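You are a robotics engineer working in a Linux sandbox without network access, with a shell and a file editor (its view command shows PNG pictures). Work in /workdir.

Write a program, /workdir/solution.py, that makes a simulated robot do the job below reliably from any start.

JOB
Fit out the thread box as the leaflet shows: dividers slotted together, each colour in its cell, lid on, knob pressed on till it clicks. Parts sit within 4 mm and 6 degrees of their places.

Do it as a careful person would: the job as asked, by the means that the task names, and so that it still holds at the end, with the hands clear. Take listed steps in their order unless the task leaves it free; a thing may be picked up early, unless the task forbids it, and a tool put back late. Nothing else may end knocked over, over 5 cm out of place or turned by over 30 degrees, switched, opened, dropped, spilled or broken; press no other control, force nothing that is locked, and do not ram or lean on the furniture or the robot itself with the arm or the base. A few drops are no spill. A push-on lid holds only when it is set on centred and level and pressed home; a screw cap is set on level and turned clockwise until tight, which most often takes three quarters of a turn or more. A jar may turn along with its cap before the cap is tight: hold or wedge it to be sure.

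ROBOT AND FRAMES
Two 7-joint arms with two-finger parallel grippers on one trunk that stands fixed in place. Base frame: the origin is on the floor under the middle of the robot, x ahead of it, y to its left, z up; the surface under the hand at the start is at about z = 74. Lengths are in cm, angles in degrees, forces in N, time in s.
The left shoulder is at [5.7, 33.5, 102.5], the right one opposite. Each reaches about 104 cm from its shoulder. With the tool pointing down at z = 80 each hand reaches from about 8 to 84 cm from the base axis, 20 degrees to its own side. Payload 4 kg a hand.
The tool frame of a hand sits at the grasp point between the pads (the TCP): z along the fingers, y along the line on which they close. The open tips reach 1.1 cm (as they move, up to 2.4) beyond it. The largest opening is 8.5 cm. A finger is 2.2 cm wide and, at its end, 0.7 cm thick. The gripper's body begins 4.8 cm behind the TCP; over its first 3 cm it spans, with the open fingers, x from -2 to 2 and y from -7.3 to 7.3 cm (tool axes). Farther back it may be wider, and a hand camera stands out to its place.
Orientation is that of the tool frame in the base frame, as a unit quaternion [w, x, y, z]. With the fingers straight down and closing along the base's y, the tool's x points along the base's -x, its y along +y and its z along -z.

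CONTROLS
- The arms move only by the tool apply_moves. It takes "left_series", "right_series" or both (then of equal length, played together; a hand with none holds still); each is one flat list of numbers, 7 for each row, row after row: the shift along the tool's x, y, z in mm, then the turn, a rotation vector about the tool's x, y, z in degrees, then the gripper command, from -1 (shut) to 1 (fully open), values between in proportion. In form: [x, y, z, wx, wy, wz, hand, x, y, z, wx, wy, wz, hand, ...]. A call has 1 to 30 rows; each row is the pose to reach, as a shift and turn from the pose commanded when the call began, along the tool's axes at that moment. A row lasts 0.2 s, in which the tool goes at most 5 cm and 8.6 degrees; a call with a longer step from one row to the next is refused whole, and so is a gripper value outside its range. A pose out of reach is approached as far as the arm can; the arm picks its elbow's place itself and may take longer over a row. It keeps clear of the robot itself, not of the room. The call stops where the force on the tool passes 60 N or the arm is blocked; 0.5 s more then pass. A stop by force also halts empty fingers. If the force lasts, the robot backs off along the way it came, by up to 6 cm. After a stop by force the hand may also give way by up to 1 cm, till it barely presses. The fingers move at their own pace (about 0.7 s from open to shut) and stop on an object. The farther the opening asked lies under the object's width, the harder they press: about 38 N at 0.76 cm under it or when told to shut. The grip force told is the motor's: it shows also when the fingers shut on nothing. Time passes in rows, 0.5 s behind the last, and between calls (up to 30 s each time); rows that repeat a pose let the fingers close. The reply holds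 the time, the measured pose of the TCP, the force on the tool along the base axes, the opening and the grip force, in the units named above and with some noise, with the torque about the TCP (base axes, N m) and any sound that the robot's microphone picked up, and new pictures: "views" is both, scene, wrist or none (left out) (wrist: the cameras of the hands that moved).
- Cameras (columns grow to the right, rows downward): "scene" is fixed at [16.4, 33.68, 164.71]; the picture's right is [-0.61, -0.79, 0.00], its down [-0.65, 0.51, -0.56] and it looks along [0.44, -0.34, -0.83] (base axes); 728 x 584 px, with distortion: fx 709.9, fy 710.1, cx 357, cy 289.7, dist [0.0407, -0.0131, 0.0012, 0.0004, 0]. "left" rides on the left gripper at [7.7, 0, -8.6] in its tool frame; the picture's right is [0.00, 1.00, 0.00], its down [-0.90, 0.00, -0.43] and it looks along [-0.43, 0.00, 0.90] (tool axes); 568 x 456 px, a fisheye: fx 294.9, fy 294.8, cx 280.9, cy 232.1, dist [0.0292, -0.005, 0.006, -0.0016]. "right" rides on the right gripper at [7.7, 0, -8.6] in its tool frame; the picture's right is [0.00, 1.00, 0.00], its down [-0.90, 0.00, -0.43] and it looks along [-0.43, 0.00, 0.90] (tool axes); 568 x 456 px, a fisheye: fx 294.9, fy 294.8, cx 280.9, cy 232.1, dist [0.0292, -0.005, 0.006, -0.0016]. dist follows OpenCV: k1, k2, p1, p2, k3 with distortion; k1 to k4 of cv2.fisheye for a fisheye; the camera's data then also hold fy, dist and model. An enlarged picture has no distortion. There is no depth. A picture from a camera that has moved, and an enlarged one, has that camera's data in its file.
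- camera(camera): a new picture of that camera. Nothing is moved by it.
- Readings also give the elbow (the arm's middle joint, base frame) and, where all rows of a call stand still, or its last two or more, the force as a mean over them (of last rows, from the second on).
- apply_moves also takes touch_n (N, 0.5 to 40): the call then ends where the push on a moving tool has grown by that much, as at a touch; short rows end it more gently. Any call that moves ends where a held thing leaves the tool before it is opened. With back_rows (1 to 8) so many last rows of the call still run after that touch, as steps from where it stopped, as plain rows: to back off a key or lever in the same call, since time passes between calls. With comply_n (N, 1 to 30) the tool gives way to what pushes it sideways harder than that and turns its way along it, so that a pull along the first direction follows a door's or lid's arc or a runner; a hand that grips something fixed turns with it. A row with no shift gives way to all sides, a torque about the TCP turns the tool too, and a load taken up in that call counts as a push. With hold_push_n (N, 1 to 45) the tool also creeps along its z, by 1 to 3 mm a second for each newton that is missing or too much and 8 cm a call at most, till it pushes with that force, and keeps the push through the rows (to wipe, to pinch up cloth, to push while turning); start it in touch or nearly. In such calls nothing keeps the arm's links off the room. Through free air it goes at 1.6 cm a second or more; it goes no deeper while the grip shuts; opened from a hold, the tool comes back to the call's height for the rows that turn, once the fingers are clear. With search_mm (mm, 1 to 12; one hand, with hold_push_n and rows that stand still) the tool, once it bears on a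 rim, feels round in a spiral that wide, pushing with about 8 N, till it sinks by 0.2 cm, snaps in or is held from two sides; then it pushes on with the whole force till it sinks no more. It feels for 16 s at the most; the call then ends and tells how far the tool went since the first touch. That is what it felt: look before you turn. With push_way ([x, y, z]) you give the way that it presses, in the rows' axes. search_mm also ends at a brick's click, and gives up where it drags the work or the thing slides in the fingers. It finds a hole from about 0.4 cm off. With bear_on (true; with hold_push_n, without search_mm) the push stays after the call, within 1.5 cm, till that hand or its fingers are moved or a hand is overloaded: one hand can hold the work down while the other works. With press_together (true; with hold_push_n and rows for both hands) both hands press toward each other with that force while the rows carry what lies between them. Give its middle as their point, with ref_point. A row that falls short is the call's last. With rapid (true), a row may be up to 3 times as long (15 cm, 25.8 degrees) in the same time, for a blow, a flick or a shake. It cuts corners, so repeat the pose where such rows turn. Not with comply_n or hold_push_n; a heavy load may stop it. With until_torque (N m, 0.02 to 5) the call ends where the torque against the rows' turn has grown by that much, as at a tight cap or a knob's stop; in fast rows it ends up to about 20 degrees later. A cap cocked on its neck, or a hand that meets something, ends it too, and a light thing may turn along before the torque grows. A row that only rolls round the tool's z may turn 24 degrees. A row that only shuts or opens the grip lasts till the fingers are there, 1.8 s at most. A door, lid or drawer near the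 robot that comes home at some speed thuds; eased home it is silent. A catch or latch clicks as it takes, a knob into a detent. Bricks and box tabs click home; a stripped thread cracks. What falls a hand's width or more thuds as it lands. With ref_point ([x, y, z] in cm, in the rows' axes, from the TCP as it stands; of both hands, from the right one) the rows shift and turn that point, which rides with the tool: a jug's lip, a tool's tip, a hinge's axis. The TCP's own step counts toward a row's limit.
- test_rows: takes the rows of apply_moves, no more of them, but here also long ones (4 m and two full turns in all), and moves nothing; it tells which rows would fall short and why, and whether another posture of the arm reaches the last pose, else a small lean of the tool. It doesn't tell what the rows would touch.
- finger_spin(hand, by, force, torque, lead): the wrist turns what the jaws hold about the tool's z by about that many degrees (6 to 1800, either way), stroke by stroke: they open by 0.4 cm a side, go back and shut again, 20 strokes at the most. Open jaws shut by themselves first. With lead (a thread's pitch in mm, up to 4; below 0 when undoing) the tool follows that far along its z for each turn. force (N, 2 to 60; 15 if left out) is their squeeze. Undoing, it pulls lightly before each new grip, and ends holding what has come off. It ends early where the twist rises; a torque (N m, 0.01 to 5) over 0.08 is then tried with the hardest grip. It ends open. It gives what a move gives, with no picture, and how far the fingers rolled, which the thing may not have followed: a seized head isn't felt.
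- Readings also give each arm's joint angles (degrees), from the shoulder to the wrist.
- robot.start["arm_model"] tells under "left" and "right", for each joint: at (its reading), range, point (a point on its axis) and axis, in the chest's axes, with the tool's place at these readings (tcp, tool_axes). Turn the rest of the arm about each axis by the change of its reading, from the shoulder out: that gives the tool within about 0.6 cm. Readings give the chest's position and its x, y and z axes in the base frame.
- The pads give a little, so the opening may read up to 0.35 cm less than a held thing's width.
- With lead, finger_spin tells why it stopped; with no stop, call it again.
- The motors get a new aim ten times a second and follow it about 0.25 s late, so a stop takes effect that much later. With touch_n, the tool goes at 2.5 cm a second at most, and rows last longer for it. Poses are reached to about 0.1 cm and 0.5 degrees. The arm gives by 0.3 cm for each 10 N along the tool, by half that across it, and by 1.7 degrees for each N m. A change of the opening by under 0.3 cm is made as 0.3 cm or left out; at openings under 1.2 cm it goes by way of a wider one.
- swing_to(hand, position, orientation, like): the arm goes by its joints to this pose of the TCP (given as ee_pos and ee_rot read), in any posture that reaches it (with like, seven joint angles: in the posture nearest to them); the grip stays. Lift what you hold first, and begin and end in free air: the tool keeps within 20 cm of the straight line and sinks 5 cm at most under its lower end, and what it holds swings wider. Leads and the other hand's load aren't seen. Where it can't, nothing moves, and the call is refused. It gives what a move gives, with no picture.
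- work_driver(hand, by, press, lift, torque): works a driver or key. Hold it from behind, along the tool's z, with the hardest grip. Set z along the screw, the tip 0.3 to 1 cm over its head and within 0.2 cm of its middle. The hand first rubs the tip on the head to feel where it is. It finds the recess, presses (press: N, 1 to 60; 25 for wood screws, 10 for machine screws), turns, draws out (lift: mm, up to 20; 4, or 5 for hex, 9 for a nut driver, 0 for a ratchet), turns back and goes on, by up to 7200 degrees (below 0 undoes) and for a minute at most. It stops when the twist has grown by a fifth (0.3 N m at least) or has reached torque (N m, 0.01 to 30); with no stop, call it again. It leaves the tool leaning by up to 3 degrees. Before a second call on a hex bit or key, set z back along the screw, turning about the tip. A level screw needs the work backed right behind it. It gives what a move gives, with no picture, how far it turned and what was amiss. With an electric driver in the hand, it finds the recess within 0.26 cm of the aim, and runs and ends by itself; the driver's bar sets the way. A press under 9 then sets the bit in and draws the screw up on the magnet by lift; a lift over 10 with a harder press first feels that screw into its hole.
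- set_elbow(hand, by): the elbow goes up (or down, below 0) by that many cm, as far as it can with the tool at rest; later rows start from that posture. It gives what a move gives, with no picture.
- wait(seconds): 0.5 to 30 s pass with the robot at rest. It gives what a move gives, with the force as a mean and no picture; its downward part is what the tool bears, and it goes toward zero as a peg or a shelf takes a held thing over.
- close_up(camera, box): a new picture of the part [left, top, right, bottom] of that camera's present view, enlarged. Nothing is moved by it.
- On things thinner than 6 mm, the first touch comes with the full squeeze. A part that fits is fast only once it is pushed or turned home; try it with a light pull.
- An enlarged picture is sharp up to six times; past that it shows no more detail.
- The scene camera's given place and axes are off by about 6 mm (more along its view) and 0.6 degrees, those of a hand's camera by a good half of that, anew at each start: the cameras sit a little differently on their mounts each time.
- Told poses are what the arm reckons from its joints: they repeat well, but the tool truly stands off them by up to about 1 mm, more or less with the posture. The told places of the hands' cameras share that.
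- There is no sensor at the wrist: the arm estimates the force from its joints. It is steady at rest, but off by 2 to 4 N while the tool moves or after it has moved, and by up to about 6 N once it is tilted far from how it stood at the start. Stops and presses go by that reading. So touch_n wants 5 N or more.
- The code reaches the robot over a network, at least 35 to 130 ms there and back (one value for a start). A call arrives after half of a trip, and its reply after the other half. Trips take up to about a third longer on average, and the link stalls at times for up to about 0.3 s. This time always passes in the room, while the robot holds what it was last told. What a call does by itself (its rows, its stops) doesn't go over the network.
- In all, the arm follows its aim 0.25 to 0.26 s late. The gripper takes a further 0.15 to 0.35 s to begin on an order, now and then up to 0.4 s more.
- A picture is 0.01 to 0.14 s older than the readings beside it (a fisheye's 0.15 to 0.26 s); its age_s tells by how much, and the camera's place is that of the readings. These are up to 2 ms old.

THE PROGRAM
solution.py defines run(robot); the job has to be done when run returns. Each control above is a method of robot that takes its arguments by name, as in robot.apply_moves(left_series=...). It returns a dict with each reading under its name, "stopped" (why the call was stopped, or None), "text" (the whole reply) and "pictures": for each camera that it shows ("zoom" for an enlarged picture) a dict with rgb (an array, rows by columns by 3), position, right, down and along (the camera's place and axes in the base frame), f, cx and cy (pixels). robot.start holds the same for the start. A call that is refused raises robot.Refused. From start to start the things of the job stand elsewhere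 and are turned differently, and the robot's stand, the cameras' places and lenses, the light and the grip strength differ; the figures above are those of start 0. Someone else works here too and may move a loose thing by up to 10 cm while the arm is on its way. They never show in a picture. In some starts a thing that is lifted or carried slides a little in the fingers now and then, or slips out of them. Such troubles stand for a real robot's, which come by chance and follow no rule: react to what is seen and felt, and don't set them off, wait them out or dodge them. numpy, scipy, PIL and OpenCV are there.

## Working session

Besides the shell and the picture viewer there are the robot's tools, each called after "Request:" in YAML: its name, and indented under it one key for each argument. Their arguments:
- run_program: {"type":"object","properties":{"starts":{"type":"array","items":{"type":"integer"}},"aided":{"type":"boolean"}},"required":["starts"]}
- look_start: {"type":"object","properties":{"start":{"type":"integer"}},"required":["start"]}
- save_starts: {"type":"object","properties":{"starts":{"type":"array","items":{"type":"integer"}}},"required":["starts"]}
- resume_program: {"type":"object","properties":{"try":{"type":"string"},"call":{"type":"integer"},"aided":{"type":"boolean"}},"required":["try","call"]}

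Start 0 reads:
time_s: 0.0
left_ee_pos: [53.69, 27.58, 101.43]
left_ee_rot: [0.0, -0.001, 1.0, 0.0]
left_ft_force: [0.0, 0.0, 0.0]
left_ft_torque: [0.0, 0.0, 0.0]
left_finger_gap: 8.51
left_grasp_force: 0.0
left_joint angles: [-30.5, 43.5, -74.0, 78.9, 41.5, 87.3, 139.6]
left_elbow: [30.11, 48.29, 133.41]
right_ee_pos: [43.7, -14.54, 107.16]
right_ee_rot: [0.001, 0.0, 1.0, 0.0]
right_ft_force: [0.0, 0.0, 0.0]
right_ft_torque: [0.0, 0.0, 0.0]
right_finger_gap: 8.51
right_grasp_force: 0.1
right_joint angles: [-2.2, 19.3, -40.1, 83.1, 12.5, 82.0, 142.0]
right_elbow: [19.5, -34.21, 142.31]
chest position: [0.01, 0.01, 102.49]
chest axes: [[1.0, 0.0004, 0.0], [-0.0004, 1.0, 0.0], [0.0, 0.0, 1.0]]
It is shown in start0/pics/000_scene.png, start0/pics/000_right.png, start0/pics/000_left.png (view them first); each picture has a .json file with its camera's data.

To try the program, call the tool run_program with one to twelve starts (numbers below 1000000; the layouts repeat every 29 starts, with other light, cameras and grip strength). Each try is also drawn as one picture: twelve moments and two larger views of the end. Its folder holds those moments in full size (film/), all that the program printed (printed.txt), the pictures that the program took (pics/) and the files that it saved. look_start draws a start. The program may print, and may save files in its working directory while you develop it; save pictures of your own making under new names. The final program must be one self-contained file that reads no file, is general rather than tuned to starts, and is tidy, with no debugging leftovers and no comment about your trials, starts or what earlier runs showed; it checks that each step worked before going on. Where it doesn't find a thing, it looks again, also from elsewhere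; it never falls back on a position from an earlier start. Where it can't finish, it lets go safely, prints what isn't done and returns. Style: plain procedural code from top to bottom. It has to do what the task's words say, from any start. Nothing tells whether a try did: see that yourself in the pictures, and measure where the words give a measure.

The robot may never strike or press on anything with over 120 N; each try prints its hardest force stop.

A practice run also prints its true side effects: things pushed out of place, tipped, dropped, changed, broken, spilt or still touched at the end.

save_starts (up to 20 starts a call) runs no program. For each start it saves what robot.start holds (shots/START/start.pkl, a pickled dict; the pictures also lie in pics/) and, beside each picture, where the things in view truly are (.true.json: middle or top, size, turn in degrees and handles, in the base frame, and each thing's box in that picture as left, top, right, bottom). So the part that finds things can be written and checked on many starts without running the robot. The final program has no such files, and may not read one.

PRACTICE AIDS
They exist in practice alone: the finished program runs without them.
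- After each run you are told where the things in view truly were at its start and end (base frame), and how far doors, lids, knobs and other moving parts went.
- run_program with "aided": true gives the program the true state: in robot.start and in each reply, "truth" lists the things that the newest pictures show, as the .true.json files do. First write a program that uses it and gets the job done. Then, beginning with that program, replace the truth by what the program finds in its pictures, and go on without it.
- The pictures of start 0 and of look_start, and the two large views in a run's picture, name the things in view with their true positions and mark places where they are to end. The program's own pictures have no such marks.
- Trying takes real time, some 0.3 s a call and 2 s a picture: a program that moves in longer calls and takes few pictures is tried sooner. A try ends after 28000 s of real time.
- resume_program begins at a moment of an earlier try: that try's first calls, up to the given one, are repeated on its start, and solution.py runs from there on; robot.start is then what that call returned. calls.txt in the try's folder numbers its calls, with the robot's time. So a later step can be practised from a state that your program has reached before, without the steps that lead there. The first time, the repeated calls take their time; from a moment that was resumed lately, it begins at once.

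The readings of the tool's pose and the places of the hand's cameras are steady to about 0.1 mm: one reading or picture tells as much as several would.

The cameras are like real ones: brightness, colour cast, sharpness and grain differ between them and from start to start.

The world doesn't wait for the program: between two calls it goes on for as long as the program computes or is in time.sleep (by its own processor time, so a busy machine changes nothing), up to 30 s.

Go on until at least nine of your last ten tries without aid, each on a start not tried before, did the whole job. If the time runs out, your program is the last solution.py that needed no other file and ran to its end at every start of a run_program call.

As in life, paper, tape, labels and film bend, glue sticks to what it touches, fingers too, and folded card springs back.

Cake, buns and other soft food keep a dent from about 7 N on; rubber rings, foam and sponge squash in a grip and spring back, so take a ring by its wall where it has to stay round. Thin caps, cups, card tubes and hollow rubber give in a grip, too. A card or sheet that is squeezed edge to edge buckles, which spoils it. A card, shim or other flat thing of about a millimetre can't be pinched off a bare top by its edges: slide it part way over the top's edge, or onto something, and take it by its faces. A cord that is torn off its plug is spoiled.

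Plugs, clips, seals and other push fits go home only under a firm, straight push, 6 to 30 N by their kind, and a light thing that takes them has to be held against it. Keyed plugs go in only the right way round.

```bash
cd /workdir; ls -laR . | head -50; cat start0/pics/*.json; nproc; free -g; python3 -c "import cv2, scipy, numpy; print(cv2.__version__, scipy.__version__, numpy.__version__)"
```

```text
.:
total 16
drwxr-xr-x  4 agent agent 4096 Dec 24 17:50 .
drwxr-xr-x 22 root  root  4096 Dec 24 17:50 ..
drwxr-xr-x  2 agent agent 4096 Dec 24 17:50 pics
drwxr-xr-x  3 agent agent 4096 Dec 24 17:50 start0

./pics:
total 8
drwxr-xr-x 2 agent agent 4096 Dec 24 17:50 .
drwxr-xr-x 4 agent agent 4096 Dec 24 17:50 ..

./start0:
total 12
drwxr-xr-x 3 agent agent 4096 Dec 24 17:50 .
drwxr-xr-x 4 agent agent 4096 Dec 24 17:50 ..
drwxr-xr-x 2 agent agent 4096 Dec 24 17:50 pics

./start0/pics:
total 1392
drwxr-xr-x 2 agent agent   4096 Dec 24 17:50 .
drwxr-xr-x 3 agent agent   4096 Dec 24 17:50 ..
-rw-r--r-- 1 agent agent    267 Jan  1  1970 000_left.json
-rw-r--r-- 1 agent agent 422462 Jan  1  1970 000_left.png
-rw-r--r-- 1 agent agent    267 Jan  1  1970 000_right.json
-rw-r--r-- 1 agent agent 313943 Jan  1  1970 000_right.png
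-rw-r--r-- 1 agent agent    270 Jan  1  1970 000_scene.json
-rw-r--r-- 1 agent agent 661455 Jan  1  1970 000_scene.png
{"position": [46.06, 27.62, 110.18], "right": [-0.0008, 1.0, -0.0007], "down": [0.9023, 0.001, 0.431], "along": [0.431, -0.0003, -0.9023], "f": 294.9, "cx": 280.9, "cy": 232.1, "fy": 294.8, "dist": [0.0292, -0.005, 0.006, -0.0016], "model": "fisheye", "age_s": 0.192}{"position": [35.89, -14.49, 115.8], "right": [0.0011, 1.0, -0.0005], "down": [0.902, -0.0007, 0.4318], "along": [0.4318, -0.001, -0.902], "f": 294.9, "cx": 280.9, "cy": 232.1, "fy": 294.8, "dist": [0.0292, -0.005, 0.006, -0.0016], "model": "fisheye", "age_s": 0.211}{"position": [16.4, 33.68, 164.71], "right": [-0.6145, -0.7889, 0.0], "down": [-0.6549, 0.51, -0.5577], "along": [0.44, -0.3427, -0.8301], "f": 709.9, "cx": 357.0, "cy": 289.7, "fy": 710.1, "dist": [0.0407, -0.0131, 0.0012, 0.0004, 0], "model": "radial", "age_s": 0.101}2
               total        used        free      shared  buff/cache   available
Mem:               3           0           3           0           0           3
Swap:              0           0           0
4.12.0 1.16.1 2.3.5
```

View /workdir/start0/pics/000_scene.png

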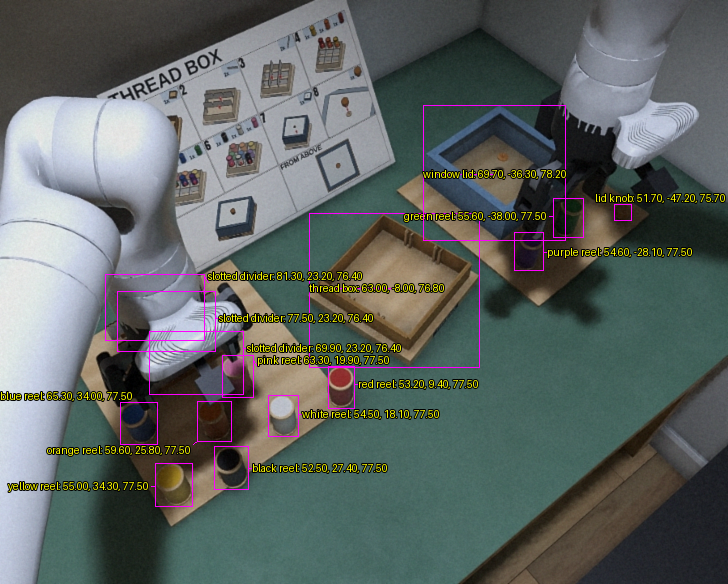

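View /workdir/start0/pics/000_right.png

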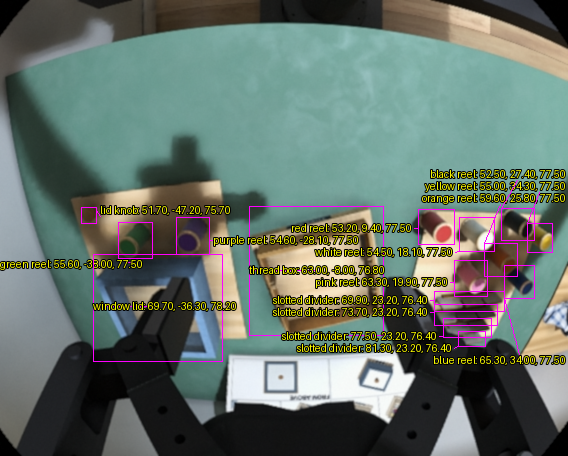

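View /workdir/start0/pics/000_left.png

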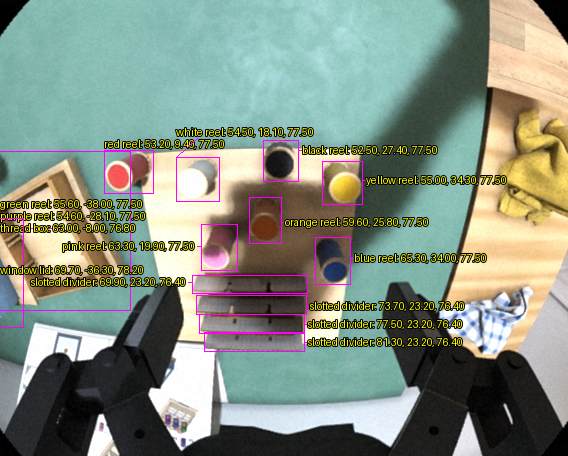

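Request:
save_starts:
  starts: [0,1,2,3,4,5,6,7,8,9,10,11,12,13,14,15,16,17,18,19]

```text
shots/0: start.pkl, pics/000_scene.true.json, pics/000_right.true.json, pics/000_left.true.json
shots/1: start.pkl, pics/000_scene.true.json, pics/000_right.true.json, pics/000_left.true.json
shots/2: start.pkl, pics/000_scene.true.json, pics/000_right.true.json, pics/000_left.true.json
shots/3: start.pkl, pics/000_scene.true.json, pics/000_right.true.json, pics/000_left.true.json
shots/4: start.pkl, pics/000_scene.true.json, pics/000_right.true.json, pics/000_left.true.json
shots/5: start.pkl, pics/000_scene.true.json, pics/000_right.true.json, pics/000_left.true.json
shots/6: start.pkl, pics/000_scene.true.json, pics/000_right.true.json, pics/000_left.true.json
shots/7: start.pkl, pics/000_scene.true.json, pics/000_right.true.json, pics/000_left.true.json
shots/8: start.pkl, pics/000_scene.true.json, pics/000_right.true.json, pics/000_left.true.json
shots/9: start.pkl, pics/000_scene.true.json, pics/000_right.true.json, pics/000_left.true.json
shots/10: start.pkl, pics/000_scene.true.json, pics/000_right.true.json, pics/000_left.true.json
shots/11: start.pkl, pics/000_scene.true.json, pics/000_right.true.json, pics/000_left.true.json
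shots/12: start.pkl, pics/000_scene.true.json, pics/000_right.true.json, pics/000_left.true.json
shots/13: start.pkl, pics/000_scene.true.json, pics/000_right.true.json, pics/000_left.true.json
shots/14: start.pkl, pics/000_scene.true.json, pics/000_right.true.json, pics/000_left.true.json
shots/15: start.pkl, pics/000_scene.true.json, pics/000_right.true.json, pics/000_left.true.json
shots/16: start.pkl, pics/000_scene.true.json, pics/000_right.true.json, pics/000_left.true.json
shots/17: start.pkl, pics/000_scene.true.json, pics/000_right.true.json, pics/000_left.true.json
shots/18: start.pkl, pics/000_scene.true.json, pics/000_right.true.json, pics/000_left.true.json
shots/19: start.pkl, pics/000_scene.true.json, pics/000_right.true.json, pics/000_left.true.json
```

Request:
look_start:
  start: 1

```text
time_s: 0.0
left_ee_pos: [48.94, 23.62, 99.82]
left_ee_rot: [0.0, -0.001, 1.0, -0.001]
left_ft_force: [0.0, 0.0, 0.0]
left_ft_torque: [0.0, 0.0, 0.0]
left_finger_gap: 8.51
left_grasp_force: 0.1
left_joint angles: [-12.1, 24.3, -35.4, 89.7, 14.5, 70.6, 154.1]
left_elbow: [22.38, 37.21, 141.0]
right_ee_pos: [41.44, -19.87, 107.9]
right_ee_rot: [0.0, -0.001, 1.0, 0.0]
right_ft_force: [0.0, 0.0, 0.0]
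right_ft_torque: [0.0, 0.0, 0.0]
right_finger_gap: 8.51
right_grasp_force: 0.1
right_joint angles: [-30.0, 22.1, -71.5, 88.7, 21.0, 84.4, 137.7]
right_elbow: [18.79, -41.49, 141.68]
chest position: [-0.02, -0.01, 102.48]
chest axes: [[1.0, 0.0004, 0.0], [-0.0004, 1.0, 0.0], [0.0, 0.0, 1.0]]
pictures: runs/002_start1/pics/000_scene.png, runs/002_start1/pics/000_right.png, runs/002_start1/pics/000_left.png
```

```bash
cd /workdir; ls -R shots/0 runs; cat shots/0/pics/000_scene.true.json | python3 -m json.tool --compact; echo; python3 -c "
import pickle
d=pickle.load(open('shots/0/start.pkl','rb'))
for k,v in d.items():
    if k=='pictures':
        for c,p in v.items(): print(c,{a:(b.shape if hasattr(b,'shape') else b) for a,b in p.items()})
    else: print(k,v)
"
```

```text
runs:
002_start1

runs/002_start1:
pics

runs/002_start1/pics:
000_left.json
000_left.png
000_right.json
000_right.png
000_scene.json
000_scene.png

shots/0:
pics
start.pkl

shots/0/pics:
000_left.json
000_left.png
000_left.true.json
000_right.json
000_right.png
000_right.true.json
000_scene.json
000_scene.png
000_scene.true.json
{"time_s":0.0,"things":[{"name":"thread box","centre":[63.0,-8.0,76.8],"size":[19.0,19.0,5.6],"yaw":-74.0,"tilt":0,"foot_top_z":[74.0,79.6],"box":[309,213,479,367]},{"name":"slotted divider","centre":[69.9,23.2,76.4],"size":[15.6,0.4,3.6],"yaw":-90.0,"tilt":0,"foot_top_z":[74.6,78.2],"box":[149,331,243,394]},{"name":"slotted divider","centre":[73.7,23.2,76.4],"size":[15.6,0.4,3.6],"yaw":-90.0,"tilt":0,"foot_top_z":[74.6,78.2]},{"name":"slotted divider","centre":[77.5,23.2,76.4],"size":[15.6,0.4,3.6],"yaw":-90.0,"tilt":180,"foot_top_z":[74.6,78.2],"box":[117,291,215,351]},{"name":"slotted divider","centre":[81.3,23.2,76.4],"size":[15.6,0.4,3.6],"yaw":-90.0,"tilt":180,"foot_top_z":[74.6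,78.2],"box":[105,274,204,340]},{"name":"red reel","centre":[53.2,9.4,77.5],"size":[3.5,3.5,5.8],"yaw":-90.0,"tilt":0,"foot_top_z":[74.6,80.4],"box":[328,366,354,408]},{"name":"orange reel","centre":[59.6,25.8,77.5],"size":[3.5,3.5,5.8],"yaw":0.0,"tilt":0,"foot_top_z":[74.6,80.4],"box":[197,401,231,441]},{"name":"yellow reel","centre":[55.0,34.3,77.5],"size":[3.5,3.5,5.8],"yaw":-169.0,"tilt":0,"foot_top_z":[74.6,80.4],"box":[155,463,192,506]},{"name":"green reel","centre":[55.6,-38.0,77.5],"size":[3.5,3.5,5.8],"yaw":-174.0,"tilt":0,"foot_top_z":[74.6,80.4],"box":[553,198,583,237]},{"name":"blue reel","centre":[65.3,34.0,77.5],"size":[3.5,3.5,5.8],"yaw":-30.0,"tilt":0,"foot_top_z":[74.6,80.4],"box":[120,402,157,444]},{"name":"purple reel","centre":[54.6,-28.1,77.5],"size":[3.5,3.5,5.8],"yaw":-119.0,"tilt":0,"foot_top_z":[74.6,80.4],"box":[514,232,543,270]},{"name":"pink reel","centre":[63.3,19.9,77.5],"size":[3.5,3.5,5.8],"yaw":-90.0,"tilt":0,"foot_top_z":[74.6,80.4],"box":[222,355,253,397]},{"name":"white reel","centre":[54.5,18.1,77.5],"size":[3.5,3.5,5.8],"yaw":87.0,"tilt":0,"foot_top_z":[74.6,80.4],"box":[268,395,298,436]},{"name":"black reel","centre":[52.5,27.4,77.5],"size":[3.5,3.5,5.8],"yaw":43.0,"tilt":0,"foot_top_z":[74.6,80.4],"box":[214,446,248,489]},{"name":"window lid","centre":[69.7,-36.3,78.2],"size":[18.0,18.0,7.2],"yaw":-86.0,"tilt":0,"foot_top_z":[74.6,81.8],"box":[423,105,565,240]},{"name":"lid knob","centre":[51.7,-47.2,75.7],"size":[2.4,2.4,2.2],"yaw":43.0,"tilt":0,"foot_top_z":[74.6,76.8],"box":[614,204,631,220]}]}

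stopped None
text time_s: 0.0
left_ee_pos: [53.69, 27.58, 101.43]
left_ee_rot: [0.0, -0.001, 1.0, 0.0]
left_ft_force: [0.0, 0.0, 0.0]
left_ft_torque: [0.0, 0.0, 0.0]
left_finger_gap: 8.51
left_grasp_force: 0.0
left_joint angles: [-30.5, 43.5, -74.0, 78.9, 41.5, 87.3, 139.6]
left_elbow: [30.11, 48.29, 133.41]
right_ee_pos: [43.7, -14.54, 107.16]
right_ee_rot: [0.001, 0.0, 1.0, 0.0]
right_ft_force: [0.0, 0.0, 0.0]
right_ft_torque: [0.0, 0.0, 0.0]
right_finger_gap: 8.51
right_grasp_force: 0.1
right_joint angles: [-2.2, 19.3, -40.1, 83.1, 12.5, 82.0, 142.0]
right_elbow: [19.5, -34.21, 142.31]
chest position: [0.01, 0.01, 102.49]
chest axes: [[1.0, 0.0004, 0.0], [-0.0004, 1.0, 0.0], [0.0, 0.0, 1.0]]
time_s 0.0
left_ee_pos [53.69, 27.58, 101.43]
left_ee_rot [0.0, -0.001, 1.0, 0.0]
left_ft_force [0.0, 0.0, 0.0]
left_ft_torque [0.0, 0.0, 0.0]
left_finger_gap 8.51
left_grasp_force 0.0
left_joint angles [-30.5, 43.5, -74.0, 78.9, 41.5, 87.3, 139.6]
left_elbow [30.11, 48.29, 133.41]
right_ee_pos [43.7, -14.54, 107.16]
right_ee_rot [0.001, 0.0, 1.0, 0.0]
right_ft_force [0.0, 0.0, 0.0]
right_ft_torque [0.0, 0.0, 0.0]
right_finger_gap 8.51
right_grasp_force 0.1
right_joint angles [-2.2, 19.3, -40.1, 83.1, 12.5, 82.0, 142.0]
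right_elbow [19.5, -34.21, 142.31]
chest position [0.01, 0.01, 102.49]
chest axes [[1.0, 0.0004, 0.0], [-0.0004, 1.0, 0.0], [0.0, 0.0, 1.0]]
scene {'position': (3,), 'right': (3,), 'down': (3,), 'along': (3,), 'f': 709.9, 'cx': 357.0, 'cy': 289.7, 'fy': 710.1, 'dist': (5,), 'model': 'radial', 'age_s': 0.101, 'rgb': (584, 728, 3)}
right {'position': (3,), 'right': (3,), 'down': (3,), 'along': (3,), 'f': 294.9, 'cx': 280.9, 'cy': 232.1, 'fy': 294.8, 'dist': (4,), 'model': 'fisheye', 'age_s': 0.211, 'rgb': (456, 568, 3)}
left {'position': (3,), 'right': (3,), 'down': (3,), 'along': (3,), 'f': 294.9, 'cx': 280.9, 'cy': 232.1, 'fy': 294.8, 'dist': (4,), 'model': 'fisheye', 'age_s': 0.192, 'rgb': (456, 568, 3)}
arm_model {'left': {'at': [-30.47, 43.5, -74.01, 78.95, 41.47, 87.27, 139.57], 'range': [[-175.0, 175.0], [-126.0, 126.0], [-175.0, 175.0], [2.0, 145.0], [-175.0, 175.0], [-117.0, 117.0], [-175.0, 175.0]], 'point': [[6.0, 33.0, -12.84], [5.73, 33.46, 0.0], [17.88, 41.36, 15.26], [30.07, 48.32, 30.95], [45.64, 34.46, 30.39], [53.69, 27.6, 29.89], [53.69, 27.58, 13.14]], 'axis': [[0.0, 0.0, -1.0], [-0.5071, 0.8619, 0.0], [0.5932, 0.349, 0.7254], [0.4614, 0.5911, -0.6617], [0.7612, -0.6468, -0.047], [0.6475, 0.7621, -0.0002], [0.0004, -0.0006, -1.0]], 'slides': [False, False, False, False, False, False, False], 'tcp': [53.7, 27.57, -1.06], 'tool_axes': [[-1.0, -0.0013, -0.0004], [-0.0013, 1.0, -0.0006], [0.0004, -0.0006, -1.0]]}, 'right': {'at': [-2.23, 19.31, -40.06, 83.12, 12.48, 82.02, 142.0], 'range': [[-175.0, 175.0], [-126.0, 126.0], [-175.0, 175.0], [2.0, 145.0], [-175.0, 175.0], [-117.0, 117.0], [-175.0, 175.0]], 'point': [[6.0, -33.0, -12.84], [5.98, -33.54, 0.0], [12.91, -34.44, 19.85], [19.49, -34.21, 39.85], [35.4, -21.02, 37.1], [43.66, -14.55, 35.64], [43.67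, -14.55, 18.89]], 'axis': [[0.0, 0.0, 1.0], [0.0389, 0.9992, 0.0], [-0.3304, 0.0129, -0.9438], [-0.5772, 0.7884, 0.2128], [-0.781, -0.6091, 0.1382], [-0.6151, 0.7884, -0.0013], [-0.0013, 0.0006, 1.0]], 'slides': [False, False, False, False, False, False, False], 'tcp': [43.69, -14.55, 4.69], 'tool_axes': [[-1.0, 0.0007, -0.0013], [0.0007, 1.0, -0.0006], [0.0013, -0.0006, -1.0]]}}
```

View /workdir/runs/002_start1/pics/000_scene.png

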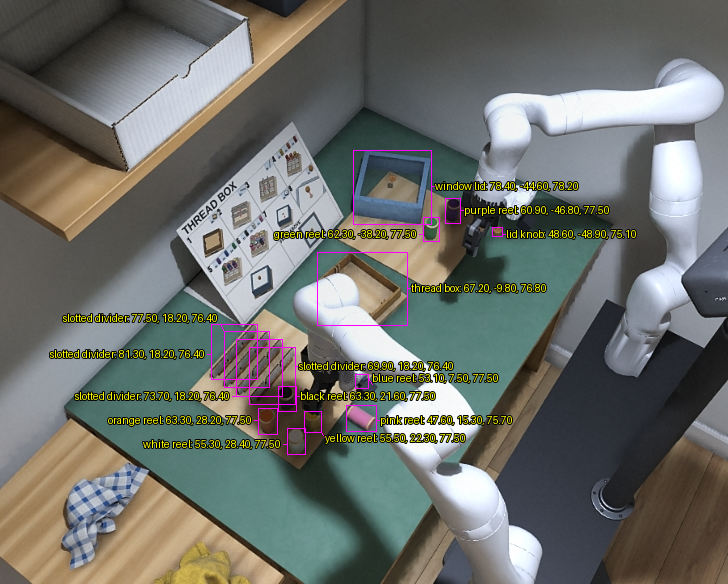

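Request:
save_starts:
  starts: [20,21,22,23,24,25,26,27,28,29,30,31,32,33,34,35,36,37,38,39]

```text
shots/20: start.pkl, pics/000_scene.true.json, pics/000_right.true.json, pics/000_left.true.json
shots/21: start.pkl, pics/000_scene.true.json, pics/000_right.true.json, pics/000_left.true.json
shots/22: start.pkl, pics/000_scene.true.json, pics/000_right.true.json, pics/000_left.true.json
shots/23: start.pkl, pics/000_scene.true.json, pics/000_right.true.json, pics/000_left.true.json
shots/24: start.pkl, pics/000_scene.true.json, pics/000_right.true.json, pics/000_left.true.json
shots/25: start.pkl, pics/000_scene.true.json, pics/000_right.true.json, pics/000_left.true.json
shots/26: start.pkl, pics/000_scene.true.json, pics/000_right.true.json, pics/000_left.true.json
shots/27: start.pkl, pics/000_scene.true.json, pics/000_right.true.json, pics/000_left.true.json
shots/28: start.pkl, pics/000_scene.true.json, pics/000_right.true.json, pics/000_left.true.json
shots/29: start.pkl, pics/000_scene.true.json, pics/000_right.true.json, pics/000_left.true.json
shots/30: start.pkl, pics/000_scene.true.json, pics/000_right.true.json, pics/000_left.true.json
shots/31: start.pkl, pics/000_scene.true.json, pics/000_right.true.json, pics/000_left.true.json
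shots/32: start.pkl, pics/000_scene.true.json, pics/000_right.true.json, pics/000_left.true.json
shots/33: start.pkl, pics/000_scene.true.json, pics/000_right.true.json, pics/000_left.true.json
shots/34: start.pkl, pics/000_scene.true.json, pics/000_right.true.json, pics/000_left.true.json
shots/35: start.pkl, pics/000_scene.true.json, pics/000_right.true.json, pics/000_left.true.json
shots/36: start.pkl, pics/000_scene.true.json, pics/000_right.true.json, pics/000_left.true.json
shots/37: start.pkl, pics/000_scene.true.json, pics/000_right.true.json, pics/000_left.true.json
shots/38: start.pkl, pics/000_scene.true.json, pics/000_right.true.json, pics/000_left.true.json
shots/39: start.pkl, pics/000_scene.true.json, pics/000_right.true.json, pics/000_left.true.json
```

```bash
cd /workdir; cat > tab.py <<'E'
import json,pickle,sys
for s in range(int(sys.argv[1]),int(sys.argv[2])):
    d=pickle.load(open(f'shots/{s}/start.pkl','rb'))
    T={}
    for c in ['scene','left','right']:
        for t in json.load(open(f'shots/{s}/pics/000_{c}.true.json'))['things']:
            T[(t['name'],tuple(t['centre']))]=t
    print('==',s,'L',d['left_ee_pos'],'R',d['right_ee_pos'],'cam',d['pictures']['scene']['position'])
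    print('  '+'; '.join(f"{t['name'].replace(' reel','').replace('slotted divider','div')} {t['centre']} y{t['yaw']:.0f}"+(f" t{t['tilt']}" if t['tilt'] else '')+(f" {t['size']}" if t['name'] in('thread box',) else '') for t in T.values()))
E
python3 tab.py 0 15
```

```text
== 0 L [53.69, 27.58, 101.43] R [43.7, -14.54, 107.16] cam [ 16.4   33.68 164.71]
  thread box [63.0, -8.0, 76.8] y-74 [19.0, 19.0, 5.6]; div [69.9, 23.2, 76.4] y-90; div [73.7, 23.2, 76.4] y-90; div [77.5, 23.2, 76.4] y-90 t180; div [81.3, 23.2, 76.4] y-90 t180; red [53.2, 9.4, 77.5] y-90; orange [59.6, 25.8, 77.5] y0; yellow [55.0, 34.3, 77.5] y-169; green [55.6, -38.0, 77.5] y-174; blue [65.3, 34.0, 77.5] y-30; purple [54.6, -28.1, 77.5] y-119; pink [63.3, 19.9, 77.5] y-90; white [54.5, 18.1, 77.5] y87; black [52.5, 27.4, 77.5] y43; window lid [69.7, -36.3, 78.2] y-86; lid knob [51.7, -47.2, 75.7] y43
== 1 L [48.94, 23.62, 99.82] R [41.44, -19.87, 107.9] cam [  6.31  77.49 232.15]
  thread box [67.2, -9.8, 76.8] y-8 [19.0, 19.0, 5.6]; div [69.9, 18.2, 76.4] y-90; div [73.7, 18.2, 76.4] y-90; div [77.5, 18.2, 76.4] y-90 t180; div [81.3, 18.2, 76.4] y-90 t180; red [59.7, 7.2, 77.5] y-77; orange [63.3, 28.2, 77.5] y-90; yellow [55.5, 22.3, 77.5] y-31; green [62.3, -38.2, 77.5] y-123; blue [53.1, 7.5, 77.5] y88; purple [60.9, -46.8, 77.5] y-34; pink [47.6, 15.3, 75.7] y90 t90; white [55.3, 28.4, 77.5] y39; black [63.3, 21.6, 77.5] y-90; window lid [78.4, -44.6, 78.2] y114; lid knob [48.6, -48.9, 75.1] y-6
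== 2 L [52.84, 38.85, 99.26] R [45.31, -7.93, 103.68] cam [ 17.3   68.35 143.37]
  thread box [72.1, 5.7, 76.8] y-94 [19.0, 19.0, 5.6]; div [74.9, 33.2, 76.4] y-90; div [78.7, 33.2, 76.4] y-90; div [82.5, 33.2, 76.4] y-90 t180; div [86.3, 33.2, 76.4] y-90 t180; red [60.7, 34.4, 77.5] y-134; orange [68.3, 43.2, 77.5] y-90; yellow [58.8, 41.9, 77.5] y-155; green [64.5, -14.3, 77.5] y-114; blue [63.5, 22.9, 77.5] y135; purple [59.0, -42.2, 75.7] y175 t90; pink [68.3, 29.9, 77.5] y-90; white [52.3, 26.6, 75.7] y96 t90; black [68.3, 36.6, 77.5] y-90; window lid [75.0, -32.5, 78.2] y81; lid knob [59.3, -13.7, 75.7] y-27
== 3 L [51.74, 35.4, 106.32] R [37.49, -2.89, 100.31] cam [ 30.44  71.26 156.09]
  thread box [70.9, 9.5, 76.8] y169 [19.0, 19.0, 5.6]; div [74.9, 38.2, 76.4] y-90; div [78.7, 38.2, 76.4] y-90; div [82.5, 38.2, 76.4] y-90 t180; div [86.3, 38.2, 76.4] y-90 t180; red [60.8, 41.6, 77.5] y-90; orange [66.5, 49.0, 77.5] y35; yellow [59.2, 50.1, 77.5] y-117; green [59.5, -34.1, 76.9] y-112; blue [68.2, 26.0, 77.5] y-52; purple [48.8, -30.1, 75.7] y-88 t91; pink [69.9, 38.5, 77.5] y171; white [62.1, 34.5, 77.5] y-74; black [61.9, 25.9, 77.5] y84; window lid [74.5, -26.9, 78.2] y-96; lid knob [60.5, -23.8, 75.7] y26
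== 4 L [49.25, 41.45, 101.7] R [37.54, -2.78, 103.57] cam [ 36.68  11.51 181.55]
  thread box [64.1, 10.6, 76.8] y-10 [19.0, 19.0, 5.6]; div [64.9, 38.2, 76.4] y-90; div [68.7, 38.2, 76.4] y-90; div [72.5, 38.2, 76.4] y-90 t180; div [76.3, 38.2, 76.4] y-90 t180; red [42.5, 40.9, 75.7] y-91 t90; orange [58.3, 48.2, 77.5] y-90; yellow [52.8, 41.8, 77.5] y179; green [51.3, -14.8, 77.5] y-90; blue [48.3, 28.0, 77.5] y83; purple [51.3, -7.8, 77.5] y-90; pink [59.0, 39.4, 77.5] y77; white [50.8, 34.9, 77.5] y-90; black [54.8, 27.5, 77.5] y-40; window lid [65.8, -13.2, 78.2] y8; lid knob [56.5, -26.2, 75.7] y19
== 5 L [50.15, 37.69, 103.38] R [45.31, -7.68, 105.62] cam [ 16.47 -35.19 214.49]
  thread box [64.2, -1.6, 76.8] y-92 [19.0, 19.0, 5.6]; div [64.9, 28.2, 76.4] y-90; div [68.7, 28.2, 76.4] y-90; div [72.5, 28.2, 76.4] y-90 t180; div [76.3, 28.2, 76.4] y-90 t180; red [51.6, 31.3, 77.5] y86; orange [56.6, 38.6, 77.5] y65; yellow [42.9, 38.6, 75.7] y85 t90; green [51.1, -47.0, 75.7] y-1 t90; blue [53.4, 15.9, 77.5] y-140; purple [54.8, -28.3, 77.5] y98; pink [54.2, 25.3, 77.5] y-159; white [47.8, 23.6, 77.5] y-13; black [58.3, 31.5, 77.5] y-90; window lid [72.3, -33.4, 78.2] y79; lid knob [50.0, -26.9, 75.7] y-117
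== 6 L [52.72, 37.31, 108.64] R [52.11, -15.47, 98.82] cam [-20.41  75.31 166.53]
  thread box [65.0, -4.4, 76.8] y-87 [19.0, 19.0, 5.6]; div [64.9, 23.2, 76.4] y-90; div [68.7, 23.2, 76.4] y-90; div [72.5, 23.2, 76.4] y-90 t180; div [76.3, 23.2, 76.4] y-90 t180; red [50.8, 26.5, 77.5] y-90; orange [58.3, 33.2, 77.5] y-90; yellow [50.8, 33.2, 77.5] y-90; green [47.9, -53.2, 75.7] y175 t90; blue [58.4, 18.0, 77.5] y7; purple [49.1, -22.4, 77.5] y81; pink [51.7, 9.6, 77.5] y-90; white [48.0, 16.7, 77.5] y-172; black [59.5, 24.0, 77.5] y119; window lid [69.2, -43.3, 78.1] y171 t2; lid knob [49.4, -33.4, 75.7] y136
== 7 L [48.64, 24.23, 102.56] R [49.86, -21.71, 100.8] cam [ 26.04 -34.2  217.05]
  thread box [69.4, -4.7, 76.8] y100 [19.0, 19.0, 5.6]; div [69.9, 23.2, 76.4] y-90; div [73.7, 23.2, 76.4] y-90; div [77.5, 23.2, 76.4] y-90 t180; div [81.3, 23.2, 76.4] y-90 t180; red [53.9, 13.5, 77.5] y-93; orange [63.3, 33.2, 77.5] y-90; yellow [55.8, 33.2, 77.5] y-90; green [59.8, -24.7, 77.5] y-150; blue [61.7, 10.8, 77.5] y0; purple [60.0, -40.1, 77.5] y113; pink [63.3, 17.8, 77.5] y-33; white [54.8, 23.5, 77.5] y10; black [61.6, 24.7, 77.5] y56; window lid [74.9, -38.8, 78.2] y-170; lid knob [53.8, -48.0, 75.1] y164 t60
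== 8 L [53.02, 33.49, 101.65] R [50.42, -20.12, 105.16] cam [ 13.37  42.98 166.42]
  thread box [70.0, 0.7, 76.8] y-85 [19.0, 19.0, 5.6]; div [69.9, 28.2, 76.4] y-90; div [73.7, 28.2, 76.4] y-90; div [77.5, 28.2, 76.4] y-90 t180; div [81.3, 28.2, 76.4] y-90 t180; red [56.1, 28.1, 77.5] y164; orange [55.6, 16.0, 77.5] y7; yellow [53.8, 38.3, 77.5] y152; green [46.9, -42.9, 76.9] y-2; blue [63.3, 18.2, 77.5] y-90; purple [57.6, -29.1, 77.5] y-177; pink [64.8, 24.8, 77.5] y145; white [55.8, 22.3, 77.5] y-21; black [63.3, 31.5, 77.5] y-90; window lid [74.1, -35.9, 78.2] y115; lid knob [56.2, -40.2, 75.7] y-65
== 9 L [51.43, 43.0, 105.44] R [44.92, -9.68, 107.86] cam [  5.53  -1.9  216.4 ]
  thread box [66.5, 5.2, 76.8] y97 [19.0, 19.0, 5.6]; div [64.9, 33.2, 76.4] y-90; div [68.7, 33.2, 76.4] y-90; div [72.5, 33.2, 76.4] y-90 t180; div [76.3, 33.2, 76.4] y-90 t180; red [50.0, 39.4, 77.5] y-87; orange [57.3, 19.3, 77.5] y86; yellow [55.7, 43.6, 77.5] y129; green [50.2, -16.6, 77.5] y-38; blue [49.1, 20.0, 77.5] y168; purple [55.6, -40.5, 75.7] y4 t90; pink [58.3, 29.9, 77.5] y-90; white [50.7, 26.7, 77.5] y120; black [58.3, 36.5, 77.5] y-90; window lid [72.4, -29.9, 78.2] y74 t3; lid knob [54.1, -23.7, 75.7] y-173
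== 10 L [46.78, 27.82, 104.97] R [37.39, -4.25, 107.89] cam [ 35.15  67.41 163.58]
  thread box [66.2, 3.7, 76.8] y-169 [19.0, 19.0, 5.6]; div [64.9, 33.2, 76.4] y-90; div [68.7, 33.2, 76.4] y-90; div [72.5, 33.2, 76.4] y-90 t180; div [76.3, 33.2, 76.4] y-90 t180; red [50.8, 42.4, 77.5] y0; orange [48.3, 22.0, 77.5] y-77; yellow [59.1, 45.0, 77.5] y-170; green [56.2, -16.3, 77.5] y-139; blue [55.6, 19.9, 77.5] y-162; purple [41.2, -34.9, 76.9] y157; pink [59.3, 27.3, 77.5] y148; white [51.9, 33.9, 77.5] y-22; black [58.3, 36.6, 77.5] y-90; window lid [72.8, -28.3, 78.2] y-178; lid knob [50.2, -24.0, 75.7] y151
== 11 L [43.1, 33.14, 108.94] R [45.12, -9.17, 108.49] cam [ 37.39 -13.01 182.74]
  thread box [65.5, 6.6, 76.8] y-93 [19.0, 19.0, 5.6]; div [69.9, 33.2, 76.4] y-90; div [73.7, 33.2, 76.4] y-90; div [77.5, 33.2, 76.4] y-90 t180; div [81.3, 33.2, 76.4] y-90 t180; red [55.8, 36.5, 77.5] y-90; orange [63.6, 39.8, 77.5] y42; yellow [55.8, 43.2, 77.5] y-90; green [56.3, -34.0, 77.5] y-76; blue [64.3, 20.3, 77.5] y-59; purple [57.4, -10.5, 77.5] y104; pink [57.1, 29.1, 77.5] y28; white [54.3, 22.8, 77.5] y-98; black [64.2, 33.7, 77.5] y108; window lid [73.3, -25.6, 78.2] y-96; lid knob [54.3, -21.9, 75.7] y91
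== 12 L [41.96, 18.81, 108.87] R [43.53, -14.79, 107.23] cam [  6.01  87.46 161.36]
  thread box [64.7, -7.5, 76.8] y-91 [19.0, 19.0, 5.6]; div [69.9, 23.2, 76.4] y-90; div [73.7, 23.2, 76.4] y-90; div [77.5, 23.2, 76.4] y-90 t180; div [81.3, 23.2, 76.4] y-90 t180; red [54.4, 27.8, 77.5] y-8; orange [63.3, 33.2, 77.5] y-90; yellow [55.0, 33.9, 77.5] y138; green [59.7, -34.6, 77.5] y175; blue [64.9, 17.9, 77.5] y-112; purple [54.3, -23.7, 77.5] y165; pink [64.2, 6.0, 76.9] y20; white [52.9, 12.3, 77.5] y75; black [55.3, 21.6, 77.5] y106; window lid [73.1, -34.1, 78.2] y-90; lid knob [49.0, -49.6, 75.1] y161
== 13 L [51.8, 40.98, 103.22] R [37.45, -4.06, 104.23] cam [ 15.82 126.55 138.83]
  thread box [61.2, 9.3, 76.8] y102 [19.0, 19.0, 5.6]; div [64.9, 38.2, 76.4] y-90; div [68.7, 38.2, 76.4] y-90; div [72.5, 38.2, 76.4] y-90 t180; div [76.3, 38.2, 76.4] y-90 t180; red [50.8, 41.5, 77.5] y-90; orange [59.8, 49.8, 77.5] y-177; yellow [50.8, 48.2, 77.5] y-90; green [51.5, -31.3, 77.5] y90; blue [58.3, 28.2, 77.5] y-90; purple [49.7, -8.0, 77.5] y-109; pink [52.1, 28.5, 77.5] y53; white [50.8, 34.9, 77.5] y-90; black [60.0, 42.0, 77.5] y175; window lid [72.5, -24.9, 78.1] y-80 t2; lid knob [55.4, -15.5, 75.7] y-21
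== 14 L [46.9, 27.45, 107.87] R [44.71, -10.82, 104.37] cam [ 37.03  85.23 110.3 ]
  thread box [68.5, -5.4, 76.8] y80 [19.0, 19.0, 5.6]; div [69.9, 23.2, 76.4] y-90; div [73.7, 23.2, 76.4] y-90; div [77.5, 23.2, 76.4] y-90 t180; div [81.3, 23.2, 76.4] y-90 t180; red [46.8, 24.5, 75.7] y-95 t90; orange [62.3, 33.4, 77.5] y-53; yellow [55.8, 33.2, 77.5] y-90; green [60.6, -46.1, 77.5] y36; blue [62.1, 10.5, 77.5] y129; purple [55.7, -27.5, 77.5] y-60; pink [63.3, 19.9, 77.5] y-90; white [55.6, 15.7, 77.5] y41; black [63.3, 26.5, 77.5] y-90; window lid [74.6, -42.3, 78.2] y-86 t3; lid knob [55.1, -42.9, 75.7] y-176
```

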